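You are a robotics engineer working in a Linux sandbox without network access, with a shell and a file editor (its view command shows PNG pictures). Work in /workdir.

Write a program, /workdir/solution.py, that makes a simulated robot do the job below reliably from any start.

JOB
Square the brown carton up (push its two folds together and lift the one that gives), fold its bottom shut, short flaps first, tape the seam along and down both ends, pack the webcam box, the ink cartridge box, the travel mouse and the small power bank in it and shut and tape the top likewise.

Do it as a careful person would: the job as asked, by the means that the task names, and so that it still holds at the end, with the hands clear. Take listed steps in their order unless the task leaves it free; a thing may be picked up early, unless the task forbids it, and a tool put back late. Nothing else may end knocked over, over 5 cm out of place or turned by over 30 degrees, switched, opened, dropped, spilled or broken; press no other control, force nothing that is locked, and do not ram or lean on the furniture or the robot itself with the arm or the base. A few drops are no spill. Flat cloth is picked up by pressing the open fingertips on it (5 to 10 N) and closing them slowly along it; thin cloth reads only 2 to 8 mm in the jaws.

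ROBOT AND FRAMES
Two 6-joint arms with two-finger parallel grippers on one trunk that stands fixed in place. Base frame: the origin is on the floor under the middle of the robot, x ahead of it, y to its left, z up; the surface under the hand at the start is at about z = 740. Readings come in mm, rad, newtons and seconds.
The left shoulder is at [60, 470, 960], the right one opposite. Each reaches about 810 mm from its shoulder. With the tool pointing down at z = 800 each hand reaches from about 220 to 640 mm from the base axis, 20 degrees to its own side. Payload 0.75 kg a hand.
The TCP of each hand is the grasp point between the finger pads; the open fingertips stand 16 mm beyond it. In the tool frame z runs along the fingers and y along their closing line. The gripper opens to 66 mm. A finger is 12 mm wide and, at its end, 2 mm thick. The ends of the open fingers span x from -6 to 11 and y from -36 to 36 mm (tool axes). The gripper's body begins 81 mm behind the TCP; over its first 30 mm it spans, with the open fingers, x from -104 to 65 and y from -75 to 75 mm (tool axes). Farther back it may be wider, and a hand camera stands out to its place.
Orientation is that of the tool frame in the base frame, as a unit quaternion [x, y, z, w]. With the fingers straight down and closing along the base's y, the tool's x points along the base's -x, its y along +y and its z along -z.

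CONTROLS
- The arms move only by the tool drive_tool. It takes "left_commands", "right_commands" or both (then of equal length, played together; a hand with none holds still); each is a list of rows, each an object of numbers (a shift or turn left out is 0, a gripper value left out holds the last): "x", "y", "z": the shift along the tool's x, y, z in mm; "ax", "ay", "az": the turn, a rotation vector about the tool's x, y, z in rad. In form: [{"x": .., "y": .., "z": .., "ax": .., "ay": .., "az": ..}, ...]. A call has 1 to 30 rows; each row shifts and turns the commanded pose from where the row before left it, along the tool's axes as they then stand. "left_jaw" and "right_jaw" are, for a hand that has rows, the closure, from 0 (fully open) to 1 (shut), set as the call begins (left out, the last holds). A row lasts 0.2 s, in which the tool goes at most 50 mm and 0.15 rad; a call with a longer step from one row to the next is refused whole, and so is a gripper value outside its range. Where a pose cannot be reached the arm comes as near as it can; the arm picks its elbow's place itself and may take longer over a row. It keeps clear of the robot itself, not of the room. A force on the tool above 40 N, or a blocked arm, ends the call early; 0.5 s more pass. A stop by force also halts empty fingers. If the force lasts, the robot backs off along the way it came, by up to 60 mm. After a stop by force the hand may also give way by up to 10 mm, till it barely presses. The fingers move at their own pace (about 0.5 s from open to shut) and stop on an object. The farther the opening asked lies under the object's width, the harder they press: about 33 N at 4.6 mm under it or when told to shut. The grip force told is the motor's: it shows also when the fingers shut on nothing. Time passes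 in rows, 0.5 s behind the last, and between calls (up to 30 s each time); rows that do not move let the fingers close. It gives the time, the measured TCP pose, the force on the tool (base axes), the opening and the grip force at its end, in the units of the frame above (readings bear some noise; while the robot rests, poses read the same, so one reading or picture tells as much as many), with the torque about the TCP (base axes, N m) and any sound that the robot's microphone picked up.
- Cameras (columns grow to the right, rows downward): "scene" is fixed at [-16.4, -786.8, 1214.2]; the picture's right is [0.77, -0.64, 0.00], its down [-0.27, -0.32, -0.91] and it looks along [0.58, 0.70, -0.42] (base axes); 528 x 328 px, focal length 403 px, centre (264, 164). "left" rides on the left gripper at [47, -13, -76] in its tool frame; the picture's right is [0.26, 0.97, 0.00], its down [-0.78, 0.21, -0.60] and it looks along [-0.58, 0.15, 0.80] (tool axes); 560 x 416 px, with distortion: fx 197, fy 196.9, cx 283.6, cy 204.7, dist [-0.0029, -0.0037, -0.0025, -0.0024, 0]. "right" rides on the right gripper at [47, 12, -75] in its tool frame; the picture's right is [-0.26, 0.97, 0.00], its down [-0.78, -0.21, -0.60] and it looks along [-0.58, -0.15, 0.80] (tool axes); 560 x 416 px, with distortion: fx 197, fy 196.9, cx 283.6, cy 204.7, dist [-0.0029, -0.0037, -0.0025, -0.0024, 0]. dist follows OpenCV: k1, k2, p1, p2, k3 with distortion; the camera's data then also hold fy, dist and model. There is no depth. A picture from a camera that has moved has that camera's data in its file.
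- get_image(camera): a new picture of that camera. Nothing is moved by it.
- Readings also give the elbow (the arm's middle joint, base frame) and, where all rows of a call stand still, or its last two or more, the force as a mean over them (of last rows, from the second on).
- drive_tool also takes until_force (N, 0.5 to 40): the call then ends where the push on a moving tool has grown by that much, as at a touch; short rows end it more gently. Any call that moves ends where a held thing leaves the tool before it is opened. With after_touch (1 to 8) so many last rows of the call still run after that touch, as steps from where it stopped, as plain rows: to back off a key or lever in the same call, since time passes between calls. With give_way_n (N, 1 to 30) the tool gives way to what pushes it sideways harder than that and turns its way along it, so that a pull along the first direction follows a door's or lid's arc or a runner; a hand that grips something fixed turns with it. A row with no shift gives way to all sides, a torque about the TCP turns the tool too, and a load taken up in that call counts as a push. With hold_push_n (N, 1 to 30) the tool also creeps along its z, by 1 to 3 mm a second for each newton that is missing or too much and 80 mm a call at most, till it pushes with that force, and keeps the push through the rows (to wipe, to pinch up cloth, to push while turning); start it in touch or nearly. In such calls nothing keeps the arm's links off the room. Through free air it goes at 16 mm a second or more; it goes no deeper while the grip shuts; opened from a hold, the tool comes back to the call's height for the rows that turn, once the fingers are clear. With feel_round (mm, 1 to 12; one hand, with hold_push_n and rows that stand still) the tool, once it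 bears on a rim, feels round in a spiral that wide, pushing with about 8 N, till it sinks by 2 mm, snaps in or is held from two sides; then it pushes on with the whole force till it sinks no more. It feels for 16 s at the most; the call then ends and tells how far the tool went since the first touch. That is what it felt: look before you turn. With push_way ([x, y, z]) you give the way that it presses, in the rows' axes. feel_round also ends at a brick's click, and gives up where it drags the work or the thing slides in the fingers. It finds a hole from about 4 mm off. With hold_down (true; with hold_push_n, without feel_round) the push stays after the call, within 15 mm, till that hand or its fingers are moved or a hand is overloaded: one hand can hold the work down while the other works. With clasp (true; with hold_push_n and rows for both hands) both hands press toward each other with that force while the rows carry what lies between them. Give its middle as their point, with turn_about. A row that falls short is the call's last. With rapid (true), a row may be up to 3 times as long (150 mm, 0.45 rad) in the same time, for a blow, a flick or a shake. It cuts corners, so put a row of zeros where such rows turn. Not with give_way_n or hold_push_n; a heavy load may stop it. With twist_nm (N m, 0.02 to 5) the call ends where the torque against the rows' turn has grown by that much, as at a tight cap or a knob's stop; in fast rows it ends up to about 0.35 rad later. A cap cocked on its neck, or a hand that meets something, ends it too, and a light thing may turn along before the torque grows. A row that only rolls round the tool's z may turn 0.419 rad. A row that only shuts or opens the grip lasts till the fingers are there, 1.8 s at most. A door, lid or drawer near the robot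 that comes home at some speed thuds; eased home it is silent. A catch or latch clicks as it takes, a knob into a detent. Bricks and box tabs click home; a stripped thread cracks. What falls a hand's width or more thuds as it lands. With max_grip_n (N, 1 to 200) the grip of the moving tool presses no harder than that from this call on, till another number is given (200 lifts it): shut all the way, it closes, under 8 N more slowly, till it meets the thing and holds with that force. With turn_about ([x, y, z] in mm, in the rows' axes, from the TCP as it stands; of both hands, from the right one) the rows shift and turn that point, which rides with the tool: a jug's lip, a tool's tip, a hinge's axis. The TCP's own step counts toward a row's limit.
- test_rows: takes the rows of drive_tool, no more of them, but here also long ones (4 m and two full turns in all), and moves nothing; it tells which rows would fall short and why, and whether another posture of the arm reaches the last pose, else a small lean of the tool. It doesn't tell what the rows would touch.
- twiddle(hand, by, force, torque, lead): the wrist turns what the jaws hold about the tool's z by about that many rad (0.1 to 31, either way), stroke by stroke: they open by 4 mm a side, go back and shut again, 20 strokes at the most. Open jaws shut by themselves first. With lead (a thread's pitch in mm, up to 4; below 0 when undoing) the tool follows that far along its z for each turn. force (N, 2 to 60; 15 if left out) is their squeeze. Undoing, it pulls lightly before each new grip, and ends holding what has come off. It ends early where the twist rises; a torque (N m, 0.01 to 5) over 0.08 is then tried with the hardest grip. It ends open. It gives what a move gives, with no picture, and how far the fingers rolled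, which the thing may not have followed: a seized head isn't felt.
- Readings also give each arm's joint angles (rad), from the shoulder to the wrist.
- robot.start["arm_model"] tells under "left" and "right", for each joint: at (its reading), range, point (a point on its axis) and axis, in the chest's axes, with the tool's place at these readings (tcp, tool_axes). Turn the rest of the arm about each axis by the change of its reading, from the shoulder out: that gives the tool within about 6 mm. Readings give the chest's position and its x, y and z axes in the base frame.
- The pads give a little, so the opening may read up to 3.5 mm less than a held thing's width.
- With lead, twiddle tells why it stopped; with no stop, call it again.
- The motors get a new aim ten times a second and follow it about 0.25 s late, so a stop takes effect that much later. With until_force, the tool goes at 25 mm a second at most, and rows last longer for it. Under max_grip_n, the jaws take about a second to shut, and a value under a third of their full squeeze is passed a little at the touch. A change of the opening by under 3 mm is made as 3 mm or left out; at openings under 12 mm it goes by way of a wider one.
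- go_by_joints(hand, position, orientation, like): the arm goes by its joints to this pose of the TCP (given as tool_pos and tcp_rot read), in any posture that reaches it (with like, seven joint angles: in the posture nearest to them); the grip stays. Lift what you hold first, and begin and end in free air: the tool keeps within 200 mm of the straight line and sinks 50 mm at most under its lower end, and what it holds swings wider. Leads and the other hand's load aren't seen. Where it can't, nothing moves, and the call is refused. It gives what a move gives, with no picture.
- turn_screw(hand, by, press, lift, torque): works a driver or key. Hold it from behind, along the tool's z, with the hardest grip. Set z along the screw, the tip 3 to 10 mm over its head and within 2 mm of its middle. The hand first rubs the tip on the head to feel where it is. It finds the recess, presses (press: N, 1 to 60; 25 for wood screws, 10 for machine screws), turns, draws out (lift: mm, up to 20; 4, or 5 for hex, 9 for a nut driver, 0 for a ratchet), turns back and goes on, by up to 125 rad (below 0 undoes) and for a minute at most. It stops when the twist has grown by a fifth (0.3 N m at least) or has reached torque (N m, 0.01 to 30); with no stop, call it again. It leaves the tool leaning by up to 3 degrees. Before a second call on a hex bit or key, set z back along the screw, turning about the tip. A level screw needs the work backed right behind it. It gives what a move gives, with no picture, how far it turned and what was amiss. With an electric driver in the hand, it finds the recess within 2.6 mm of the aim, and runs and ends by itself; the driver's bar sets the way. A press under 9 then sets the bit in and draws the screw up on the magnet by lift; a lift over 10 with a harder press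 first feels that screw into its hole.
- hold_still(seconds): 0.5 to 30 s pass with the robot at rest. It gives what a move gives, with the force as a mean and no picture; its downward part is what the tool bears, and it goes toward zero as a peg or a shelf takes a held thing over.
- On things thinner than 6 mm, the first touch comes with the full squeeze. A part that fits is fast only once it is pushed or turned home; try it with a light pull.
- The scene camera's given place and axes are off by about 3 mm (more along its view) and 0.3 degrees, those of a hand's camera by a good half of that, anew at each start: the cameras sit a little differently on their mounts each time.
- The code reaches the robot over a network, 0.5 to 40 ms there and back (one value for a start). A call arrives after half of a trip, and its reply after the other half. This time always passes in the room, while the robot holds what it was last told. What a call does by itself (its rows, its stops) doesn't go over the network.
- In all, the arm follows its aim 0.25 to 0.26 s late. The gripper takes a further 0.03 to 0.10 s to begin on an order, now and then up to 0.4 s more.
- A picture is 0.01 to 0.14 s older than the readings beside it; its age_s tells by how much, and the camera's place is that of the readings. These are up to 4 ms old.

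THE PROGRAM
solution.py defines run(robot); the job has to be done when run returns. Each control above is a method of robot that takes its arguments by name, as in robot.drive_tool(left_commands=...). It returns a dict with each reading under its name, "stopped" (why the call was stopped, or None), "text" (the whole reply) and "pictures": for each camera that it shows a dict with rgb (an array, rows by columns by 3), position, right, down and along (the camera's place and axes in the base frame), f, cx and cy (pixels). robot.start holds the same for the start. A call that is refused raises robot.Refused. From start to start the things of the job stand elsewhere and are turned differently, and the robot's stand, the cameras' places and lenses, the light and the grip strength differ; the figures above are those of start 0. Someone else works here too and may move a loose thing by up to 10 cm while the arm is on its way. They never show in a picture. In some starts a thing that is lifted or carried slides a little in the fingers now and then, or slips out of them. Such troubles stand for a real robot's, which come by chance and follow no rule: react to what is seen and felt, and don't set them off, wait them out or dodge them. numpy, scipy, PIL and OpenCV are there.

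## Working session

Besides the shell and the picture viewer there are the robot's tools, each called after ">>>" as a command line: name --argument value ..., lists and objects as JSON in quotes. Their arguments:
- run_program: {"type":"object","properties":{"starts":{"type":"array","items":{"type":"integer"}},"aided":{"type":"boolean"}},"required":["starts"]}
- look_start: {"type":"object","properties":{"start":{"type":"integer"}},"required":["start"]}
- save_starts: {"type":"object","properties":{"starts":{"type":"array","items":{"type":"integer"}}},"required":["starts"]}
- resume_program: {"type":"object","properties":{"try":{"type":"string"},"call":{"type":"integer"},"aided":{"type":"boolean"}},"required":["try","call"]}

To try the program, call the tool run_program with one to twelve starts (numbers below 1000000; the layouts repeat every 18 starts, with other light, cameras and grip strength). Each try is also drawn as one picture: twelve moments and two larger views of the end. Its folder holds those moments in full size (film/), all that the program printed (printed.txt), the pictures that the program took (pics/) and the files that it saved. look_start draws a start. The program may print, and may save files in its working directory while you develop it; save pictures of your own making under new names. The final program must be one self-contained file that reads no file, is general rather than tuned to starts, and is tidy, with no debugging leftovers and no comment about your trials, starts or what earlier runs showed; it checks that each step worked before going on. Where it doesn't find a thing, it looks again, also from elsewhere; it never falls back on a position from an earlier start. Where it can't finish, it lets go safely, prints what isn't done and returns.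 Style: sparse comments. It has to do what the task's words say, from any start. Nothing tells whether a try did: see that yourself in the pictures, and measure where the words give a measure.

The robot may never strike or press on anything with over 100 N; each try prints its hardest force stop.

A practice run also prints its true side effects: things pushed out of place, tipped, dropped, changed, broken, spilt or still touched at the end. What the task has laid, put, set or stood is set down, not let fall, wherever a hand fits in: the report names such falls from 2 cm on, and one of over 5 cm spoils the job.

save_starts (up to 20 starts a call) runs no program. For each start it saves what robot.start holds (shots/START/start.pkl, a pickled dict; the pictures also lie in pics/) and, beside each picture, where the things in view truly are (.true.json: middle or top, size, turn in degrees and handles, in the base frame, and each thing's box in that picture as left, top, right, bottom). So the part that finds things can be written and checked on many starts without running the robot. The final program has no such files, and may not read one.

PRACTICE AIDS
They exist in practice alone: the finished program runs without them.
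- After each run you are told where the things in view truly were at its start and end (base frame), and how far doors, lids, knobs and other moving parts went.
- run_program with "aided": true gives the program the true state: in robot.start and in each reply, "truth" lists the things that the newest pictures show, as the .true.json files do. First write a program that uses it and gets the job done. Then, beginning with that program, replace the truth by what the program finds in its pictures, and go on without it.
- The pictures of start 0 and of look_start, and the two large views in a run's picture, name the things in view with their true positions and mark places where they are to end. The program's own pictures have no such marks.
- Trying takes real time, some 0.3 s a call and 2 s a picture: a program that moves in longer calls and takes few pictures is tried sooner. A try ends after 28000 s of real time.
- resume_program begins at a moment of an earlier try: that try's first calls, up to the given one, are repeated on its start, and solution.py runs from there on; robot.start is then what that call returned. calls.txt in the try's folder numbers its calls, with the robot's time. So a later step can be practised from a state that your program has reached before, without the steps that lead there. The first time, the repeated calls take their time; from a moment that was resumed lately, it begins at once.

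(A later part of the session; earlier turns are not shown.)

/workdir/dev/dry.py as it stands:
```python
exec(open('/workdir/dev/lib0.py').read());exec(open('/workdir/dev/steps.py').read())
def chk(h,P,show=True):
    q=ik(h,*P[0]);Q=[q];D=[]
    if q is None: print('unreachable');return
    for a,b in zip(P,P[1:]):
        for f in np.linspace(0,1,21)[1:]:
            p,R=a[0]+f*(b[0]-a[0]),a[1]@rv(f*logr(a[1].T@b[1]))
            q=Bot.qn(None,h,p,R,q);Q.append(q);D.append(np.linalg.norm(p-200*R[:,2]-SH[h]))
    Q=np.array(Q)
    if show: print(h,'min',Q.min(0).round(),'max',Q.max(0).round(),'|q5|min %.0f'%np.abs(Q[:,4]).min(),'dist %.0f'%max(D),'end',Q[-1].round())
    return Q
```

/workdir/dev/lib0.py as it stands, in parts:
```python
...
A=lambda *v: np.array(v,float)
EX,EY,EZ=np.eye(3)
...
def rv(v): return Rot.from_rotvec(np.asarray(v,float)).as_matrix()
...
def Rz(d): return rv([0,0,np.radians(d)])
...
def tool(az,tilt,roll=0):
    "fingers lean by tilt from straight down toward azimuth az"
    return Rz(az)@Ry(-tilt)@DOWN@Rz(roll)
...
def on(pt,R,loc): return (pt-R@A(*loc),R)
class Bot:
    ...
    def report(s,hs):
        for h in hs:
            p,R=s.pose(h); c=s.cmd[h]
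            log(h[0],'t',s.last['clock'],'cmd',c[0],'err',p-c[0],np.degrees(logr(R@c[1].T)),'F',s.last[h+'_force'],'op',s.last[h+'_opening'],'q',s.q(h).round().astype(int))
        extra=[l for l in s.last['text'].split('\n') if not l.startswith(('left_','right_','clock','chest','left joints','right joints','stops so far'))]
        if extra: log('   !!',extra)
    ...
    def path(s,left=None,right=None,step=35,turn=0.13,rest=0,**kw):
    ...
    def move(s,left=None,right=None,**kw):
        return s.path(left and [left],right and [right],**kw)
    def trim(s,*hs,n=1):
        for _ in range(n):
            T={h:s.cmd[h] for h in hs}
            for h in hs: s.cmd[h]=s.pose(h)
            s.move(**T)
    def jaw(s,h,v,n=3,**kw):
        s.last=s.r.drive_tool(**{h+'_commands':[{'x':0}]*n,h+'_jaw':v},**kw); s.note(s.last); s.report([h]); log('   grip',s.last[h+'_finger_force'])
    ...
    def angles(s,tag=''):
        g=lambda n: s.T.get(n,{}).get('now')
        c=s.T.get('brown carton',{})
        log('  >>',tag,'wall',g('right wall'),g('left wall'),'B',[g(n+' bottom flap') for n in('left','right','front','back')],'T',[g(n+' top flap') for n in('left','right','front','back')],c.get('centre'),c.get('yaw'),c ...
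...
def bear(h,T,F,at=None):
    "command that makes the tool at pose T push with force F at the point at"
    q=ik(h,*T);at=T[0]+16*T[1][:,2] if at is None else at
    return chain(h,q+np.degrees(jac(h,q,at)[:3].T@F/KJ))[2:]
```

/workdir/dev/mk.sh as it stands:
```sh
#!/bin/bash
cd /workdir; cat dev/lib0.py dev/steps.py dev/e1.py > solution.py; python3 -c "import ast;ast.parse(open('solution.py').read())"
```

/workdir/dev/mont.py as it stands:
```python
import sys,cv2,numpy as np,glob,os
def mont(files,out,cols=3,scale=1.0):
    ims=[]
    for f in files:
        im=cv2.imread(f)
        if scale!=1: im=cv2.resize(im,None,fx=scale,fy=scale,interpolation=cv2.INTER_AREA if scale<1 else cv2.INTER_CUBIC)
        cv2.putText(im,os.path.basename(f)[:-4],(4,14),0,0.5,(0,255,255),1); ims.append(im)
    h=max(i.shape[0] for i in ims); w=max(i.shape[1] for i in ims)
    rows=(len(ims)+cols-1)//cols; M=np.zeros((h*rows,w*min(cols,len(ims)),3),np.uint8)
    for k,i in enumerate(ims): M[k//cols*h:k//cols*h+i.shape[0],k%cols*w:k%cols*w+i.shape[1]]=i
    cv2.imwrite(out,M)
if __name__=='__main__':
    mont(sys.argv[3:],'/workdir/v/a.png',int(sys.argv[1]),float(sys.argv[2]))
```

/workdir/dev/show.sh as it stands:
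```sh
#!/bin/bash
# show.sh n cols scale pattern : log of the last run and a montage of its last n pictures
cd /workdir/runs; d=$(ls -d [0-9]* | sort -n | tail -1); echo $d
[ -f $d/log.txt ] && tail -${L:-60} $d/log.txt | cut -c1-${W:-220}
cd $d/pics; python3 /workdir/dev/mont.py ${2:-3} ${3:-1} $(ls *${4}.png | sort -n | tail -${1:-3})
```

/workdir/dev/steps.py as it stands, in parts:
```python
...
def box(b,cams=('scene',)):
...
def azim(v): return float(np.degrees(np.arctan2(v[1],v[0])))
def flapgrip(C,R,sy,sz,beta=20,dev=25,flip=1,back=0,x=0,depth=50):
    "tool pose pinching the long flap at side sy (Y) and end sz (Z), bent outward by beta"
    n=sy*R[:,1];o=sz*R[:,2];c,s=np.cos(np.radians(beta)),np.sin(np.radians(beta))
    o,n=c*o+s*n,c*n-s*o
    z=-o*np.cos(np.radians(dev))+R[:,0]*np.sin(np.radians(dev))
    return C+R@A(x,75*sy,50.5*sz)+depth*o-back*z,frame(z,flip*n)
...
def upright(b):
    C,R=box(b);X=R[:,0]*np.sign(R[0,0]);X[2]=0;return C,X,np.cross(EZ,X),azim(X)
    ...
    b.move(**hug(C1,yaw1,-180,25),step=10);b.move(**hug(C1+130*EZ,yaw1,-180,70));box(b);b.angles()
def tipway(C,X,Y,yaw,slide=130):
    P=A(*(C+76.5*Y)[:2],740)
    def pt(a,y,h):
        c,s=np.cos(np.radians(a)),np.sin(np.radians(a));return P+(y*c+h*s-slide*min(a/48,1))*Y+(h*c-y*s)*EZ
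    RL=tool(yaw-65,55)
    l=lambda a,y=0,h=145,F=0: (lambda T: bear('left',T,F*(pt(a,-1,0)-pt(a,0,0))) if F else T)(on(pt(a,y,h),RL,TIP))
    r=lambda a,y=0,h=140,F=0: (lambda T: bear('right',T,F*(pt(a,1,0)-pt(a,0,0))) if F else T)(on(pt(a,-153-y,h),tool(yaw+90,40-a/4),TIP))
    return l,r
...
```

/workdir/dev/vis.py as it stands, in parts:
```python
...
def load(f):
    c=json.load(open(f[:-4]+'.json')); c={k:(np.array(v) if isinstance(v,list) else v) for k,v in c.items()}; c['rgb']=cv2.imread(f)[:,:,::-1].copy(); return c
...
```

>>> resume_program --try "043_start17" --call 224 --aided true

```text
start 17: the program ran to its end; ended at 358 s after 28 calls; force stops 0; side effects: none; picture: runs/048_start17/film.png
truly, at the start (base frame, mm): brown carton middle [430.0, -156.0, 742.0], turned -78.0 degrees; webcam box middle [330.0, 61.0, 765.0], turned -174.0 degrees; brown carton inside top [386.0, -165.0, 818.0], turned -78.0 degrees; ink cartridge box middle [507.0, 255.0, 764.0], turned 125.0 degrees; travel mouse middle [452.0, 78.0, 756.0], turned -115.0 degrees; small power bank middle [588.0, 127.0, 751.0], turned 7.0 degrees; brown carton left wall middle [422.0, -122.0, 748.0], turned to 2.0 degrees (shut 90.0, open 0.0); brown carton left bottom flap middle [339.0, -139.0, 748.0], turned to 0.0 degrees (shut 90.0, open 0.0); brown carton back bottom flap middle [374.0, -321.0, 751.0], turned to 0.0 degrees (shut 90.0, open 0.0); brown carton front bottom flap middle [343.0, -175.0, 742.0], turned to 0.0 degrees (shut 90.0, open 0.0); brown carton back wall middle [461.0, -303.0, 751.0], turned to 178.0 degrees (shut 90.0, open 0.0); brown carton left top flap middle [505.0, -104.0, 748.0], turned to 0.0 degrees (shut 90.0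, open 0.0); brown carton right bottom flap middle [385.0, -355.0, 744.0], turned to -0.0 degrees (shut 90.0, open 0.0); brown carton right wall middle [468.0, -337.0, 744.0], turned to 2.0 degrees (shut 90.0, open 0.0); brown carton front top flap middle [517.0, -138.0, 742.0], turned to 0.0 degrees (shut 90.0, open 0.0); brown carton back top flap middle [548.0, -284.0, 751.0], turned to 0.0 degrees (shut 90.0, open 0.0)
truly, at the end (base frame, mm): brown carton middle [288.0, -169.0, 866.0], turned -33.0 degrees; brown carton inside top [330.0, -105.0, 911.0], turned -33.0 degrees; ink cartridge box middle [507.0, 255.0, 764.0], turned 125.0 degrees; travel mouse middle [447.0, 394.0, 756.0], turned -91.0 degrees; small power bank middle [588.0, 127.0, 751.0], turned 7.0 degrees; brown carton front bottom flap middle [309.0, -138.0, 917.0], turned to 90.3 degrees (shut 90.0, open 0.0); brown carton back bottom flap middle [350.0, -72.0, 917.0], turned to 90.2 degrees (shut 90.0, open 0.0); brown carton right bottom flap middle [391.0, -145.0, 913.0], turned to 90.0 degrees (shut 90.0, open 0.0); brown carton left bottom flap middle [268.0, -64.0, 913.0], turned to 90.0 degrees (shut 90.0, open 0.0); brown carton back wall middle [371.0, -40.0, 866.0], turned to 89.6 degrees (shut 90.0, open 0.0); brown carton right wall middle [423.0, -166.0, 866.0], turned to 90.4 degrees (shut 90.0, open 0.0); brown carton left wall middle [235.0, -44.0, 866.0], turned to 90.4 degrees (shut 90.0, open 0.0); brown carton back top flap middle [370.0, -41.0, 778.0], turned to 1.2 degrees (shut 90.0, open 0.0); brown carton front top flap middle [288.0, -169.0, 778.0], turned to 1.6 degrees (shut 90.0, open 0.0); brown carton right top flap middle [423.0, -166.0, 782.0], turned to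 -0.0 degrees (shut 90.0, open 0.0); brown carton left top flap middle [235.0, -44.0, 782.0], turned to -0.0 degrees (shut 90.0, open 0.0)
truly, parts that move: brown carton left wall turns from 90 (shut) to 0 (open) degrees: 2 at the start, 2 to 90.4 on the way, 90.4 at the end; brown carton left bottom flap turns from 90 (shut) to 0 (open) degrees: 0 at the start, 0 to 90 on the way, 90 at the end; brown carton back bottom flap turns from 90 (shut) to 0 (open) degrees: 0 at the start, 0 to 90.3 on the way, 90.2 at the end; brown carton front bottom flap turns from 90 (shut) to 0 (open) degrees: 0 at the start, 0 to 90.3 on the way, 90.3 at the end; brown carton back wall turns from 90 (shut) to 0 (open) degrees: 178 at the start, 89.6 to 178 on the way, 89.6 at the end; brown carton left top flap turns from 90 (shut) to 0 (open) degrees: 0 at the start, 0 to 0 on the way, -0 at the end; brown carton right bottom flap turns from 90 (shut) to 0 (open) degrees: -0 at the start, -0 to 90 on the way, 90 at the end; brown carton right wall turns from 90 (shut) to 0 (open) degrees: 2 at the start, 2 to 90.4 on the way, 90.4 at the end
```

```bash
cd /workdir; W=150 dev/show.sh 16 4 0.6 "scene"
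```

```text
048_start17
  box [385.3 -30.3 866.5] X [ 87.  -49.3   0. ] Z [   0.   -0. -100.] n 6 res 1.8
  box [385.3 -30.4 866.6] X [ 86.9 -49.4   0.1] Z [   0.1   -0.1 -100. ] n 7 res 2.0
l t 343.8 cmd [402.8  30.  897.7] err [25.3 24.1 -5.3] [ 0.9 -0.7  3.4] F [3.1, 10.7, 2.3] op 0.0 q [  34   32   93   71   48 -108]
r t 343.8 cmd [343.9 -99.9 898. ] err [ -5.8  -9.5 -12.7] [-2.   1.5  0. ] F [-12.2, -16.2, 1.4] op 65.9 q [ 49  10 122  36  12 -44]
  box [383.9 -30.5 866.6] X [ 88.3 -47.    0.2] Z [   0.2   -0.1 -100. ] n 7 res 2.2
l t 345.2 cmd [402.5  27.8 896.6] err [26.  25.8 -3.9] [ 1.  -0.5  3.6] F [0.7, 11.0, 3.4] op 0.0 q [  34   32   93   71   48 -108]
r t 345.2 cmd [343.4 -99.9 925.2] err [ -4.4  -9.7 -20.6] [-2.5  1.8 -0.2] F [-4.3, -8.6, -7.4] op 65.9 q [ 50   8 118  18  21 -26]
  box [384.1 -31.1 866.6] X [ 88.  -47.6   0.2] Z [   0.2   -0.1 -100. ] n 7 res 1.7
l t 346.4 cmd [402.4  25.2 889.1] err [28.2 27.1 -4.8] [ 1.1 -0.6  3.8] F [6.5, 8.1, 4.2] op 0.0 q [  34   33   93   73   47 -110]
r t 346.4 cmd [345.8 -95.4 944.8] err [ -3.8  -9.2 -18.3] [-2.2  1.3 -0.4] F [-4.1, -8.6, -4.2] op 65.9 q [ 50   8 113  12  29 -19]
  box [383.8 -30.6 880.6] X [ 87.4 -48.5   0.2] Z [-10.5 -19.4 -97.5] n 7 res 1.6
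l t 347.6 cmd [402.   21.2 875.7] err [28.6 28.6 -5. ] [ 1.  -0.4  3.6] F [3.7, 12.8, 3.2] op 0.0 q [  34   35   93   75   46 -112]
r t 347.6 cmd [350.1 -87.8 956. ] err [-2.4 -7.6 -6.4] [-1.4  0.4 -0.3] F [-10.7, -16.2, 2.2] op 65.9 q [ 50   8 106   8  37 -15]
  box [384.  -28.5 885.6] X [ 86.9 -49.5   0.2] Z [-17.8 -31.7 -93.2] n 7 res 1.6
l t 348.8 cmd [400.4  14.5 856.8] err [36.2 34.4 -1. ] [ 0.6 -0.7  4.7] F [3.6, 16.0, 5.6] op 0.0 q [  34   37   93   78   45 -116]
r t 348.8 cmd [355.6 -78.6 958.5] err [-3.1 -8.7 -6.1] [-1.9  0.3  0.4] F [-10.4, -18.7, 2.5] op 65.9 q [ 51  11 100   6  43 -14]
  box [389.6 -24.4 883.7] X [ 87.4 -48.6  -0.1] Z [-19.2 -34.3 -92. ] n 7 res 1.3
l t 350.0 cmd [413.   28.2 848.7] err [21.9 20.8  0.1] [ 0.1 -0.4  2.8] F [-1.4, 11.7, 5.0] op 0.0 q [  34   38   93   78   45 -116]
r t 350.0 cmd [357.4 -79.7 962.9] err [-4.3 -4.8 -8.3] [-1.6  0.5  0.4] F [-8.2, -11.5, 0.4] op 65.9 q [ 51  11 100   6  43 -14]
  box [390.1 -22.9 884.6] X [ 87.2 -49.    0.1] Z [-20.1 -36.1 -91.1] n 7 res 1.7
r t 351.0 cmd [ 337.6 -114.6 1007.5] err [-0.3  4.3 -8.8] [-0.8  0.2  0.6] F [5.5, 7.6, 0.3] op 65.9 q [ 50   3 103   6  48 -14]
  box [ 329.5 -104.5  866.5] X [ 83.6 -54.9   0. ] Z [   0.   -0. -100.] n 8 res 1.4
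l t 352.6 cmd [426.   51.3 829.1] err [-3.1 -3.   1.1] [-0.1 -0.3 -0.5] F [1.4, -0.8, 4.2] op 0.0 q [  34   40   93   79   47 -120]
  box [ 329.2 -104.8  866.5] X [ 83.8 -54.5   0. ] Z [   0.   -0. -100.] n 8 res 1.9
l t 354.2 cmd [434.9  66.9 801.1] err [-4.5 -2.5 -0.6] [ 0.2 -0.1 -0.5] F [-3.2, 1.7, 4.0] op 0.0 q [  32   44   93   81   47 -125]
  box [ 329.2 -104.8  866.5] X [ 83.8 -54.5   0. ] Z [   0.   -0. -100.] n 8 res 1.9
l t 355.6 cmd [441.9  79.2 775. ] err [-6.9 -0.7 -4.1] [ 0.4  0.4 -0.6] F [-6.5, 3.5, 5.4] op 0.0 q [  30   48   93   82   48 -129]
  box [ 329.2 -104.8  866.5] X [ 83.8 -54.5   0. ] Z [   0.   -0. -100.] n 8 res 1.9
l t 357.0 cmd [453.3  99.4 764.9] err [-6.2 -2.1 -2.4] [ 0.1  0.4 -0.4] F [-8.7, 3.1, 4.4] op 0.0 q [  28   49   92   81   50 -130]
  box [ 329.2 -104.8  866.5] X [ 83.8 -54.5   0. ] Z [   0.   -0. -100.] n 8 res 1.9
l t 358.4 cmd [458.2 108.1 885.6] err [ -6.2   0.6 -14.4] [ 0.6  1.3 -0.7] F [0.7, -2.1, -6.2] op 0.0 q [  26   35   94   69   55 -114]
  box [ 329.2 -104.8  866.5] X [ 83.8 -54.5   0. ] Z [   0.   -0. -100.] n 8 res 1.9
```

View /workdir/v/a.png

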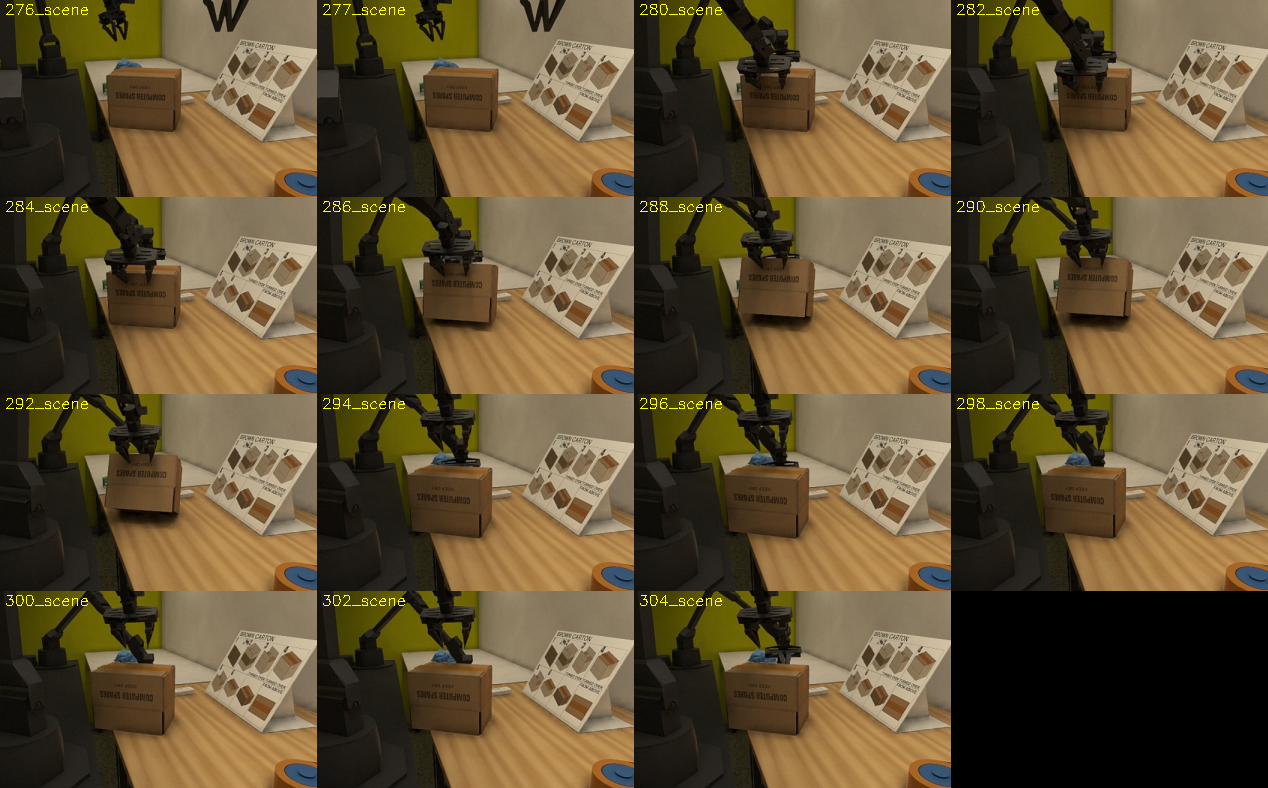

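```bash
cd /workdir
python3 - <<'E'
s=open('dev/steps.py').read()
i=s.index('def tipway(')
s=s[:i]+'''def tipway(C,yaw,a,gap=0,F=0,h=150,slide=90,lift=0):
    Y=-Rz(yaw)@EY;c,s=np.cos(np.radians(a)),np.sin(np.radians(a));n=c*Y-s*EZ;u=s*Y+c*EZ
    P=A(*C[:2],740)+(76.5-slide*min(a/60,1))*Y+h*u+lift*EZ
    l=on(P-(153+gap)*n-8*u,tool(yaw-90,40-a/3),TIP);r=on(P+gap*n,tool(90,np.interp(a,(0,45,68,86),(55,78,78,56))),(-3,0,16))
    return dict(left=bear('left',l,F*n),right=bear('right',r,-F*n)) if F else dict(left=l,right=r)
def both(b,W,**k): return b.path(left=[w['left'] for w in W],right=[w['right'] for w in W],**k)
def tipover(b,F=6,to=(395,-30)):
    C,X,Y,yaw=upright(b);C1=A(*to,C[2])
    both(b,[tipway(C,yaw,0,50,lift=80),tipway(C,yaw,0,14)],left_jaw=0,right_jaw=1,rest=1);b.trim('left','right');box(b);b.quiet=False
    b.move(**tipway(C,yaw,0,F=F),step=8,rest=1);box(b)
    both(b,[tipway(C+f*(C1-C),yaw*(1-f),0,F=F) for f in(.5,1)],step=12,rest=1);box(b)
    for a in(15,30,45,60):
        both(b,[tipway(C1,0,a-7,F=F),tipway(C1,0,a,F=F)],step=12,rest=1);box(b)
    both(b,[tipway(C1,0,66,F=2),dict(left=tipway(C1,0,70,40)['left'],right=tipway(C1,0,72)['right'])],step=15);box(b)
    b.path(right=[tipway(C1,0,a,h=h)['right'] for a,h in((80,160),(86,195))],step=15);box(b)
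    p,R=tipway(C1,0,86,h=215)['right'];b.move(right=(p+120*EZ,R));b.quiet=True
def upway(C,R,sy,sz,C1,yaw1,low,flip,dev):
    X=R[:,0]*np.sign(R[0,0]);ax=np.cross(R[:,2]*sz,EZ);P=[]
    for f in(.15,.3,.45,.6,.8,1):
        Rf=Rz(f*(yaw1-azim(X)))@rv(ax*np.pi/2*f)@R
        P.append(flapgrip(A(*(C+f*(C1-C))[:2],740+77*abs(Rf[2,1])+low*abs(Rf[2,2])+25),Rf,sy,sz,beta=20-18*f,flip=flip,dev=dev))
    return P,Rf
def topup(b,to,yaw_to,flip=1,dev=30):
    C,R=box(b);sy=1 if R[2,1]>0 else -1
    if R[2,2]<-.5: return
    G=lambda C,R,**k: flapgrip(C,R,sy,1,flip=flip,dev=dev*sy,**k)
    b.move(left=G(C,R,back=70),left_jaw=0);b.move(left=G(C,R),step=20,rest=1);b.jaw('left',1,4);box(b)
    C1=A(*to,792);P,Rf=upway(C,R,sy,1,C1,yaw_to,52,flip,dev*sy)
    b.path(left=P[:3],step=25,turn=.1);box(b);b.path(left=P[3:],step=25,turn=.1,rest=2);box(b)
    b.move(left=G(C1+3*EZ,Rf,beta=2),step=8,rest=1);box(b);b.report(['left'])
    b.jaw('left',.4,3);b.move(left=G(C1,Rf,beta=2,back=80),step=20);box(b);b.angles()
'''
open('dev/steps.py','w').write(s)
E
cat > /tmp/t.py <<'E'
exec(open('/workdir/dev/dry.py').read())
C=A(385,-30,866);yaw=-30;C1=A(395,-30,866)
W=[tipway(C,yaw,0,50,lift=80),tipway(C,yaw,0,14),tipway(C,yaw,0,F=6)]+[tipway(C1,0,a,F=6) for a in(0,15,30,45,60)]+[tipway(C1,0,72)]
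chk('left',[(A(350,220,1020),tool(-41,0))]+[w['left'] for w in W])
chk('right',[(A(400,-400,950),tool(12,0))]+[w['right'] for w in W]+[tipway(C1,0,a,h=h)['right'] for a,h in((80,160),(86,195))])
R=np.c_[-EX,EZ,EY];C=A(395,-140,816.5)
for flip in(1,-1):
  for dev in(-30,0,30):
    for yt in(-90,-30,0,90):
      P,Rf=upway(C,R,1,1,A(385,0,792),yt,52,flip,dev)
      print(flip,dev,yt,end=' ');chk('left',[W[-1]['left'],flapgrip(C,R,1,1,flip=flip,dev=dev,back=70),flapgrip(C,R,1,1,flip=flip,dev=dev)]+P)
E
python3 /tmp/t.py
```

```text
left min [ 31.   5.  19.  -0.  41. -98.] max [55. 58. 95. 48. 88. -0.] |q5|min 41 dist 642 end [ 55.  58.  19.  11.  88. -34.]
right min [  12.   -9.  110.    0.   43. -161.] max [ 35.  45. 127. 104.  73.  -0.] |q5|min 43 dist 388 end [  13.   40.  119.   88.   54. -155.]
1 -30 -90 unreachable
1 -30 -30 unreachable
1 -30 0 unreachable
1 -30 90 unreachable
1 0 -90 unreachable
1 0 -30 unreachable
1 0 0 unreachable
1 0 90 unreachable
1 30 -90 unreachable
1 30 -30 unreachable
1 30 0 unreachable
1 30 90 unreachable
-1 -30 -90 unreachable
-1 -30 -30 unreachable
-1 -30 0 unreachable
-1 -30 90 unreachable
-1 0 -90 unreachable
-1 0 -30 unreachable
-1 0 0 unreachable
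-1 0 90 unreachable
-1 30 -90 unreachable
-1 30 -30 unreachable
-1 30 0 unreachable
-1 30 90 unreachable
```

```bash
cd /workdir; sed -i 's/tool(yaw-90,40-a\/3)/tool(yaw-90,45)/' dev/steps.py; python3 /tmp/t.py
```

```text
left min [  29.    5.   59.   -0.   40. -102.] max [52. 44. 98. 59. 85. -0.] |q5|min 40 dist 554 end [ 52.  42.  59.  37.  47. -56.]
right min [  12.   -9.  110.    0.   43. -161.] max [ 35.  45. 127. 104.  73.  -0.] |q5|min 43 dist 388 end [  13.   40.  119.   88.   54. -155.]
1 -30 -90 left min [  48.   21.   59.   22.    5. -277.] max [ 57.  42. 119. 175.  56. -56.] |q5|min 5 dist 549 end [  57.   22.   92.   22.   41. -227.]
1 -30 -30 left min [  52.   21.   59.  -23.    5. -277.] max [ 68.  42. 119. 175.  57. -56.] |q5|min 5 dist 546 end [  68.   39.   63.  -23.   57. -133.]
1 -30 0 left min [  52.   21.   19.   34.    2. -474.] max [ 67.  61. 119. 339.  86. -56.] |q5|min 2 dist 611 end [  67.   61.   19.  333.   86. -474.]
1 -30 90 left min [  52.   21.   15.   34.    5. -419.] max [ 72.  60. 119. 319.  92. -56.] |q5|min 5 dist 713 end [  70.   60.   15.  319.   92. -419.]
1 0 -90 left min [  38.   28.   18.   -2.   32. -217.] max [ 63.  59. 102. 101. 106. -56.] |q5|min 32 dist 652 end [  63.   38.   60.   -2.   81. -207.]
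1 0 -30 left min [  38.   28.   15.   22.   32. -217.] max [ 52.  57. 102. 101.  91. -56.] |q5|min 32 dist 632 end [  52.   57.   15.   22.   91. -143.]
1 0 0 left min [  38.   28.   13.   11.   32. -217.] max [ 55.  59. 102. 101.  91. -56.] |q5|min 32 dist 661 end [  55.   59.   13.   11.   91. -123.]
1 0 90 left min [  38.   24.   20.  -12.   18. -217.] max [ 62.  55. 102. 101.  88. -56.] |q5|min 18 dist 642 end [ 59.  55.  20. -10.  88. -59.]
1 30 -90 left min [  32.   39.   20.   37.   43. -190.] max [ 52.  69.  75.  77.  93. -56.] |q5|min 43 dist 741 end [  39.   69.   20.   67.   93. -166.]
1 30 -30 left min [  32.   39.   18.   37.   43. -190.] max [ 52.  65.  75.  77.  94. -56.] |q5|min 43 dist 710 end [  40.   65.   18.   61.   94. -155.]
1 30 0 left min [  32.   39.   17.   37.   43. -190.] max [ 52.  62.  75.  77.  94. -56.] |q5|min 43 dist 709 end [  43.   62.   17.   52.   94. -143.]
1 30 90 left min [  32.   32.   50.   22.   43. -190.] max [ 52.  55.  75.  77.  84. -55.] |q5|min 43 dist 571 end [ 42.  45.  53.  26.  65. -55.]
-1 -30 -90 left min [ 48.  21.  59.  22.  16. -97.] max [ 57.  42. 119. 175.  56.   1.] |q5|min 16 dist 549 end [ 57.  22.  92.  22.  41. -47.]
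-1 -30 -30 left min [ 50.  21.  59. -23.   5. -97.] max [ 68.  42. 119. 175.  57.  51.] |q5|min 5 dist 546 end [ 68.  39.  63. -23.  57.  47.]
-1 -30 0 left min [  50.   21.   19.   37.    2. -294.] max [ 67.  61. 119. 339.  86. -56.] |q5|min 2 dist 611 end [  67.   61.   19.  333.   86. -294.]
-1 -30 90 left min [  50.   21.   15.   37.   18. -239.] max [ 72.  60. 119. 319.  92. -56.] |q5|min 18 dist 713 end [  70.   60.   15.  319.   92. -239.]
-1 0 -90 left min [ 38.  28.  18.  -2.  43. -56.] max [ 63.  59. 102. 101. 106.  17.] |q5|min 43 dist 652 end [ 63.  38.  60.  -2.  81. -27.]
-1 0 -30 left min [ 38.  28.  15.  22.  42. -56.] max [ 52.  57. 102. 101.  91.  37.] |q5|min 42 dist 632 end [52. 57. 15. 22. 91. 37.]
-1 0 0 left min [ 38.  28.  13.  11.  39. -56.] max [ 55.  59. 102. 101.  91.  57.] |q5|min 39 dist 661 end [55. 59. 13. 11. 91. 57.]
-1 0 90 left min [ 38.  24.  20. -12.  18. -56.] max [ 62.  55. 102. 101.  88. 121.] |q5|min 18 dist 642 end [ 59.  55.  20. -10.  88. 121.]
-1 30 -90 left min [ 32.  42.  20.  37.  47. -56.] max [52. 69. 59. 76. 93. 14.] |q5|min 47 dist 741 end [39. 69. 20. 67. 93. 14.]
-1 30 -30 left min [ 32.  42.  18.  37.  47. -56.] max [52. 65. 59. 76. 94. 25.] |q5|min 47 dist 710 end [40. 65. 18. 61. 94. 25.]
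-1 30 0 left min [ 32.  42.  17.  37.  47. -56.] max [52. 62. 59. 76. 94. 37.] |q5|min 47 dist 709 end [43. 62. 17. 52. 94. 37.]
-1 30 90 left min [ 32.  32.  50.  22.  47. -56.] max [ 52.  55.  74.  76.  84. 125.] |q5|min 47 dist 571 end [ 42.  45.  53.  26.  65. 125.]
```

```bash
cd /workdir; sed -i 's/for flip in(1,-1)/for flip in(-1,)/; s/for dev in(-30,0,30)/for dev in(-22,-15)/; s/for yt in(-90,-30,0,90)/for yt in(-90,-60)/' /tmp/t.py; python3 /tmp/t.py; cat > dev/e1.py <<'E'
def run(robot):
    b=Bot(robot);b.quiet=True
    tipover(b)
    topup(b,(385,0),-90,-1,-20)
E
dev/mk.sh
```

```text
left min [  29.    5.   59.   -0.   40. -102.] max [52. 44. 98. 59. 85. -0.] |q5|min 40 dist 554 end [ 52.  42.  59.  37.  47. -56.]
right min [  12.   -9.  110.    0.   43. -161.] max [ 35.  45. 127. 104.  73.  -0.] |q5|min 43 dist 388 end [  13.   40.  119.   88.   54. -155.]
-1 -22 -90 left min [ 46.  21.  47.  13.  23. -77.] max [ 59.  42. 117. 151.  70.   4.] |q5|min 23 dist 576 end [ 59.  25.  85.  13.  51. -38.]
-1 -22 -60 left min [ 48.  21.  58.  -4.  20. -77.] max [ 64.  42. 117. 151.  61.  17.] |q5|min 20 dist 557 end [64. 31. 74. -4. 52.  6.]
-1 -15 -90 left min [ 45.  22.  26.   7.  30. -62.] max [ 60.  52. 114. 131.  87.   7.] |q5|min 30 dist 601 end [ 60.  28.  78.   7.  60. -33.]
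-1 -15 -60 left min [ 45.  22.  45.  -3.  28. -62.] max [ 64.  42. 114. 131.  74.  17.] |q5|min 28 dist 579 end [64. 36. 65. -3. 64.  5.]
```

>>> resume_program --try "043_start17" --call 224 --aided true

```text
start 17: the program ran to its end; ended at 377 s after 35 calls; force stops 0; side effects: none; picture: runs/049_start17/film.png
truly, at the start (base frame, mm): brown carton middle [430.0, -156.0, 742.0], turned -78.0 degrees; webcam box middle [330.0, 61.0, 765.0], turned -174.0 degrees; brown carton inside top [386.0, -165.0, 818.0], turned -78.0 degrees; ink cartridge box middle [507.0, 255.0, 764.0], turned 125.0 degrees; travel mouse middle [452.0, 78.0, 756.0], turned -115.0 degrees; small power bank middle [588.0, 127.0, 751.0], turned 7.0 degrees; brown carton left wall middle [422.0, -122.0, 748.0], turned to 2.0 degrees (shut 90.0, open 0.0); brown carton left bottom flap middle [339.0, -139.0, 748.0], turned to 0.0 degrees (shut 90.0, open 0.0); brown carton back bottom flap middle [374.0, -321.0, 751.0], turned to 0.0 degrees (shut 90.0, open 0.0); brown carton front bottom flap middle [343.0, -175.0, 742.0], turned to 0.0 degrees (shut 90.0, open 0.0); brown carton back wall middle [461.0, -303.0, 751.0], turned to 178.0 degrees (shut 90.0, open 0.0); brown carton left top flap middle [505.0, -104.0, 748.0], turned to 0.0 degrees (shut 90.0, open 0.0); brown carton right bottom flap middle [385.0, -355.0, 744.0], turned to -0.0 degrees (shut 90.0, open 0.0); brown carton right wall middle [468.0, -337.0, 744.0], turned to 2.0 degrees (shut 90.0, open 0.0); brown carton front top flap middle [517.0, -138.0, 742.0], turned to 0.0 degrees (shut 90.0, open 0.0); brown carton back top flap middle [548.0, -284.0, 751.0], turned to 0.0 degrees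 (shut 90.0, open 0.0)
truly, at the end (base frame, mm): brown carton middle [463.0, -13.0, 792.0], turned -91.0 degrees; webcam box middle [324.0, 394.0, 765.0], turned 180.0 degrees; ink cartridge box middle [507.0, 255.0, 764.0], turned 125.0 degrees; travel mouse middle [447.0, 394.0, 756.0], turned -91.0 degrees; small power bank middle [588.0, 127.0, 751.0], turned 7.0 degrees; brown carton back top flap middle [308.0, -9.0, 881.0], turned to -3.1 degrees (shut 90.0, open 0.0); brown carton right top flap middle [385.0, -123.0, 877.0], turned to -0.0 degrees (shut 90.0, open 0.0); brown carton left top flap middle [388.0, 101.0, 877.0], turned to -0.0 degrees (shut 90.0, open 0.0); brown carton right wall middle [385.0, -123.0, 792.0], turned to 90.4 degrees (shut 90.0, open 0.0); brown carton back wall middle [310.0, -9.0, 792.0], turned to 89.6 degrees (shut 90.0, open 0.0); brown carton front top flap middle [463.0, -13.0, 881.0], turned to 1.1 degrees (shut 90.0, open 0.0); brown carton left wall middle [388.0, 101.0, 792.0], turned to 90.4 degrees (shut 90.0, open 0.0); brown carton right bottom flap middle [386.0, -84.0, 746.0], turned to 89.9 degrees (shut 90.0, open 0.0); brown carton back bottom flap middle [348.0, -10.0, 742.0], turned to 90.1 degrees (shut 90.0, open 0.0); brown carton left bottom flap middle [387.0, 63.0, 746.0], turned to 89.9 degrees (shut 90.0, open 0.0); brown carton front bottom flap middle [425.0, -12.0, 742.0], turned to 90.2 degrees (shut 90.0, open 0.0)
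truly, parts that move: brown carton left wall turns from 90 (shut) to 0 (open) degrees: 2 at the start, 2 to 90.4 on the way, 90.4 at the end; brown carton left bottom flap turns from 90 (shut) to 0 (open) degrees: 0 at the start, 0 to 90 on the way, 89.9 at the end; brown carton back bottom flap turns from 90 (shut) to 0 (open) degrees: 0 at the start, 0 to 90.3 on the way, 90.1 at the end; brown carton front bottom flap turns from 90 (shut) to 0 (open) degrees: 0 at the start, 0 to 90.3 on the way, 90.2 at the end; brown carton back wall turns from 90 (shut) to 0 (open) degrees: 178 at the start, 89.6 to 178 on the way, 89.6 at the end; brown carton left top flap turns from 90 (shut) to 0 (open) degrees: 0 at the start, 0 to 0 on the way, -0 at the end; brown carton right bottom flap turns from 90 (shut) to 0 (open) degrees: -0 at the start, -0 to 90 on the way, 89.9 at the end; brown carton right wall turns from 90 (shut) to 0 (open) degrees: 2 at the start, 2 to 90.4 on the way, 90.4 at the end
```

```bash
cd /workdir; W=150 dev/show.sh 16 4 0.6 "scene"
```

```text
049_start17
  box [385.3 -30.3 866.5] X [ 87.  -49.3   0. ] Z [   0.   -0. -100.] n 6 res 1.8
  box [385.3 -30.4 866.6] X [ 86.9 -49.4   0.1] Z [   0.1   -0.1 -100. ] n 7 res 2.0
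l t 345.1 cmd [406.1  25.4 897.3] err [20.8 22.8 -9. ] [ 0.8 -0.3  2.4] F [-2.8, 13.3, 1.0] op 65.9 q [  34   43   67   47   72 -102]
r t 345.1 cmd [ 348.1 -108.2  900. ] err [-3.1 -5.7 -2.7] [-0.8  0.1  0.3] F [-12.6, -13.6, 2.7] op 0.0 q [  34   16  121   85   43 -124]
  box [383.5 -34.5 866.5] X [ 86.3 -50.6   0. ] Z [   0.   -0. -100.] n 8 res 1.4
l t 347.0 cmd [383.3  44.  898.2] err [ 15.   20.7 -19. ] [1.7 0.2 1.5] F [11.5, 3.3, -5.0] op 65.9 q [ 38  27  99  58  40 -94]
r t 347.0 cmd [ 385.4 -110.1  898.9] err [  6.8 -11.3  -1.7] [-0.5 -0.5 -1.6] F [-9.6, -14.0, 1.3] op 0.0 q [  29   21  113   79   46 -120]
  box [411.1 -27.9 871.6] X [100.   -2.4   0.1] Z [ -0.1  -6.7 -99.8] n 7 res 1.4
l t 348.6 cmd [382.4  25.7 930.2] err [ 15.6  24.5 -22.7] [2.2 1.3 2.1] F [-0.8, 12.1, -5.9] op 65.9 q [ 40  26  94  52  43 -83]
r t 348.6 cmd [ 386.9 -127.4  893.3] err [ 12.  -10.8   1.6] [-0.7 -1.  -1.9] F [0.8, -8.5, 3.5] op 0.0 q [  25   23  116   89   53 -133]
  box [412.2 -41.7 868. ] X [100.   -0.7   0. ] Z [   0.     1.9 -100. ] n 7 res 0.9
l t 350.2 cmd [382.5   0.4 949.7] err [19.1 21.6 -5. ] [0.6 0.  2.1] F [-5.9, 16.7, 1.4] op 65.9 q [ 42  26  87  47  45 -75]
r t 350.2 cmd [ 388.9 -142.6  877.1] err [  9.4 -11.5  -3.4] [-1.2 -0.1 -1.7] F [2.9, -8.4, -0.8] op 0.0 q [  21   29  118   96   61 -145]
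  box [411.8 -59.  888.1] X [100.    0.    0.3] Z [  0.3  42.5 -90.5] n 7 res 1.4
l t 351.8 cmd [383.8 -28.5 955.5] err [14.4 14.7  5.9] [-0.7 -0.3  2. ] F [-6.2, 15.9, 5.8] op 65.9 q [ 45  28  80  44  45 -68]
r t 351.8 cmd [ 390.9 -153.2  851.5] err [ 3.9 -8.2 -7.6] [-1.9  0.6 -1.3] F [-3.0, -8.8, -1.2] op 0.0 q [  19   37  118  102   70 -156]
  box [410.  -79.4 887.2] X [100.    1.1   1. ] Z [  0.   67.3 -74. ] n 8 res 1.9
l t 353.4 cmd [386.2 -57.5 947.3] err [14.4 10.1 11.9] [-1.2 -0.4  1.9] F [-5.7, 12.9, 8.6] op 65.9 q [ 48  34  71  41  46 -63]
r t 353.4 cmd [ 393.3 -156.5  821. ] err [ 0.2 -7.2 -7.4] [-2.   1.1 -0.6] F [-7.1, -8.0, -0.5] op 0.0 q [  19   43  117  103   71 -159]
  box [ 412.5 -102.8  876.1] X [100.   3.  -0.] Z [ -2.4  78.4 -62. ] n 8 res 1.5
l t 355.0 cmd [395.  -74.7 983.4] err [ -3.3   2.1 -15.4] [ 1.2  1.  -0.2] F [-2.9, 3.8, -2.6] op 65.9 q [ 50  37  62  36  50 -56]
r t 355.0 cmd [ 395.  -175.3  788.1] err [0.2 2.7 0.7] [ 0.4 -0.1 -0.2] F [-1.5, -1.0, -2.1] op 0.0 q [  18   45  116  102   69 -161]
  box [ 413.5 -119.   866.5] X [99.9  3.6  0.1] Z [ -3.1  87.9 -47.7] n 8 res 1.5
r t 356.6 cmd [ 395.  -226.   760.1] err [-0.9 11.1  0.7] [ 0.8 -0.2  1. ] F [6.7, 4.7, -8.7] op 0.0 q [  15   40  118   89   54 -155]
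  box [ 415.8 -142.2  826.1] X [100.    2.7   0. ] Z [-2.6 99.6 -8.5] n 8 res 1.9
r t 358.0 cmd [ 395.  -245.9  881.5] err [ 1.9  5.  -3.5] [ 0.5 -0.3  0.4] F [7.5, 2.2, -5.7] op 0.0 q [  10   19  122   74   58 -134]
  box [ 415.1 -141.3  818.8] X [100.    1.2  -0. ] Z [ -1.2 100.    0.1] n 7 res 1.4
l t 364.7 cmd [414.  -43.9 911. ] err [-1.9  1.7  2.4] [-0.7  0.7 -0.1] F [-2.5, 3.1, 2.8] op 3.8 q [ 50  34  98 140  28 -66]
   grip 20.9
  box [ 415.4 -144.5  818.8] X [100.    1.8  -0.2] Z [ -1.8 100.    0.2] n 8 res 1.7
  box [416.9 -69.1 846.8] X [ 77.2 -63.6   0.7] Z [39.5 48.9 77.7] n 7 res 1.6
  box [383.4  -8.4 797.3] X [  -1.1 -100.    -1.7] Z [ 3.8 -1.7 99.9] n 7 res 1.2
  box [386.5 -10.9 792.4] X [  -1.6 -100.    -0.2] Z [  0.   -0.2 100. ] n 7 res 1.3
l t 373.7 cmd [308.2  -0.  895.4] err [-0.5  0.4 -0. ] [0.2 0.  0.3] F [3.0, -4.2, 5.9] op 2.7 q [ 59  28  85  11  50 -37]
l t 375.9 cmd [308.2  -0.  895.4] err [-0.8  0.7 -0. ] [0.3 0.1 0.3] F [-1.0, 2.7, -0.4] op 39.7 q [ 59  28  85  11  50 -37]
   grip 0.1
  box [386.5 -10.9 792.4] X [  -1.6 -100.    -0.2] Z [  0.   -0.2 100. ] n 7 res 1.3
  >>  wall 90.4 90.4 B [89.9, None, 90.2, 90.1] T [-0.0, -0.0, 1.1, -3.1] [463.0, -13.0, 792.0] -91.0 90
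```

View /workdir/v/a.png

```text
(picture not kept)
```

```bash
cd /workdir
tail -3 runs/049_start17/calls.txt; python3 - <<'E'
import json,glob
T={}
for f in sorted(glob.glob('/workdir/runs/049_start17/pics/*.true.json'))[-3:]+glob.glob('/workdir/shots/17/pics/*.true.json'):
    for t in json.load(open(f))['things']: T.setdefault(t['name'],t)
for n,t in T.items(): print(t)
E
```

```text
257 375.9 s drive_tool
258 377.3 s drive_tool
259 377.3 s get_image
{'name': 'brown carton', 'centre': [430.0, -156.0, 742.0], 'size': [220.0, 101.0, 4.0], 'yaw': -78.0, 'tilt': 0, 'foot_top_z': [740.0, 743.0]}
{'name': 'webcam box', 'centre': [330.0, 61.0, 765.0], 'size': [85.0, 52.0, 50.0], 'yaw': -174.0, 'tilt': 0, 'foot_top_z': [740.0, 790.0], 'box': [189, 165, 232, 197]}
{'name': 'brown carton inside', 'top': [386.0, -165.0, 818.0], 'size': [208.0, 138.0], 'yaw': -78.0}
{'name': 'ink cartridge box', 'centre': [507.0, 255.0, 764.0], 'size': [90.0, 36.0, 48.0], 'yaw': 125.0, 'tilt': 0, 'foot_top_z': [740.0, 788.0], 'box': [243, 142, 276, 166]}
{'name': 'travel mouse', 'centre': [452.0, 78.0, 756.0], 'size': [55.0, 94.0, 33.0], 'yaw': -115.0, 'tilt': 0, 'foot_top_z': [740.0, 773.0], 'box': [240, 169, 279, 187]}
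{'name': 'small power bank', 'centre': [588.0, 127.0, 751.0], 'size': [98.0, 44.0, 23.0], 'yaw': 7.0, 'tilt': 0, 'foot_top_z': [740.0, 763.0], 'box': [284, 160, 324, 176]}
{'name': 'brown carton left wall', 'centre': [422.0, -122.0, 748.0], 'moves': 'turns', 'axis': [-0.98, -0.21, 0.0], 'pivot': [438.0, -195.0, 749.0], 'now': 2.0, 'shut_open': [90.0, 0.0], 'box': [238, 197, 315, 229]}
{'name': 'brown carton left bottom flap', 'centre': [339.0, -139.0, 748.0], 'handles': [[315.0, -169.0, 749.0]], 'moves': 'turns', 'axis': [0.21, -0.98, 0.03], 'pivot': [377.0, -132.0, 748.0], 'now': 0.0, 'shut_open': [90.0, 0.0], 'box': [203, 205, 273, 239]}
{'name': 'brown carton back bottom flap', 'centre': [374.0, -321.0, 751.0], 'handles': [[352.0, -362.0, 751.0]], 'moves': 'turns', 'axis': [0.21, -0.98, 0.0], 'pivot': [411.0, -313.0, 751.0], 'now': 0.0, 'shut_open': [90.0, 0.0], 'box': [234, 230, 352, 304]}
{'name': 'brown carton front bottom flap', 'centre': [343.0, -175.0, 742.0], 'handles': [[306.0, -146.0, 742.0]], 'moves': 'turns', 'axis': [-0.21, 0.98, 0.0], 'pivot': [380.0, -167.0, 742.0], 'now': 0.0, 'shut_open': [90.0, 0.0], 'box': [201, 214, 257, 262]}
{'name': 'brown carton back wall', 'centre': [461.0, -303.0, 751.0], 'moves': 'turns', 'axis': [-0.98, -0.21, 0.0], 'pivot': [484.0, -410.0, 749.0], 'now': 178.0, 'shut_open': [90.0, 0.0], 'box': [271, 218, 407, 289]}
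{'name': 'brown carton left top flap', 'centre': [505.0, -104.0, 748.0], 'handles': [[535.0, -98.0, 748.0]], 'moves': 'turns', 'axis': [-0.21, 0.98, -0.03], 'pivot': [468.0, -112.0, 748.0], 'now': 0.0, 'shut_open': [90.0, 0.0], 'box': [277, 191, 347, 218]}
{'name': 'brown carton right bottom flap', 'centre': [385.0, -355.0, 744.0], 'handles': [[351.0, -337.0, 744.0]], 'moves': 'turns', 'axis': [-0.21, 0.98, -0.03], 'pivot': [422.0, -347.0, 744.0], 'now': -0.0, 'shut_open': [90.0, 0.0], 'box': [256, 261, 354, 306]}
{'name': 'brown carton right wall', 'centre': [468.0, -337.0, 744.0], 'moves': 'turns', 'axis': [-0.98, -0.21, 0.0], 'pivot': [453.0, -264.0, 743.0], 'now': 2.0, 'shut_open': [90.0, 0.0], 'box': [354, 272, 405, 291]}
{'name': 'brown carton front top flap', 'centre': [517.0, -138.0, 742.0], 'handles': [[546.0, -131.0, 742.0]], 'moves': 'turns', 'axis': [0.21, -0.98, 0.0], 'pivot': [479.0, -146.0, 742.0], 'now': 0.0, 'shut_open': [90.0, 0.0]}
{'name': 'brown carton back top flap', 'centre': [548.0, -284.0, 751.0], 'handles': [[577.0, -278.0, 751.0]], 'moves': 'turns', 'axis': [-0.21, 0.98, 0.0], 'pivot': [510.0, -292.0, 751.0], 'now': 0.0, 'shut_open': [90.0, 0.0], 'box': [320, 210, 440, 269]}
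```

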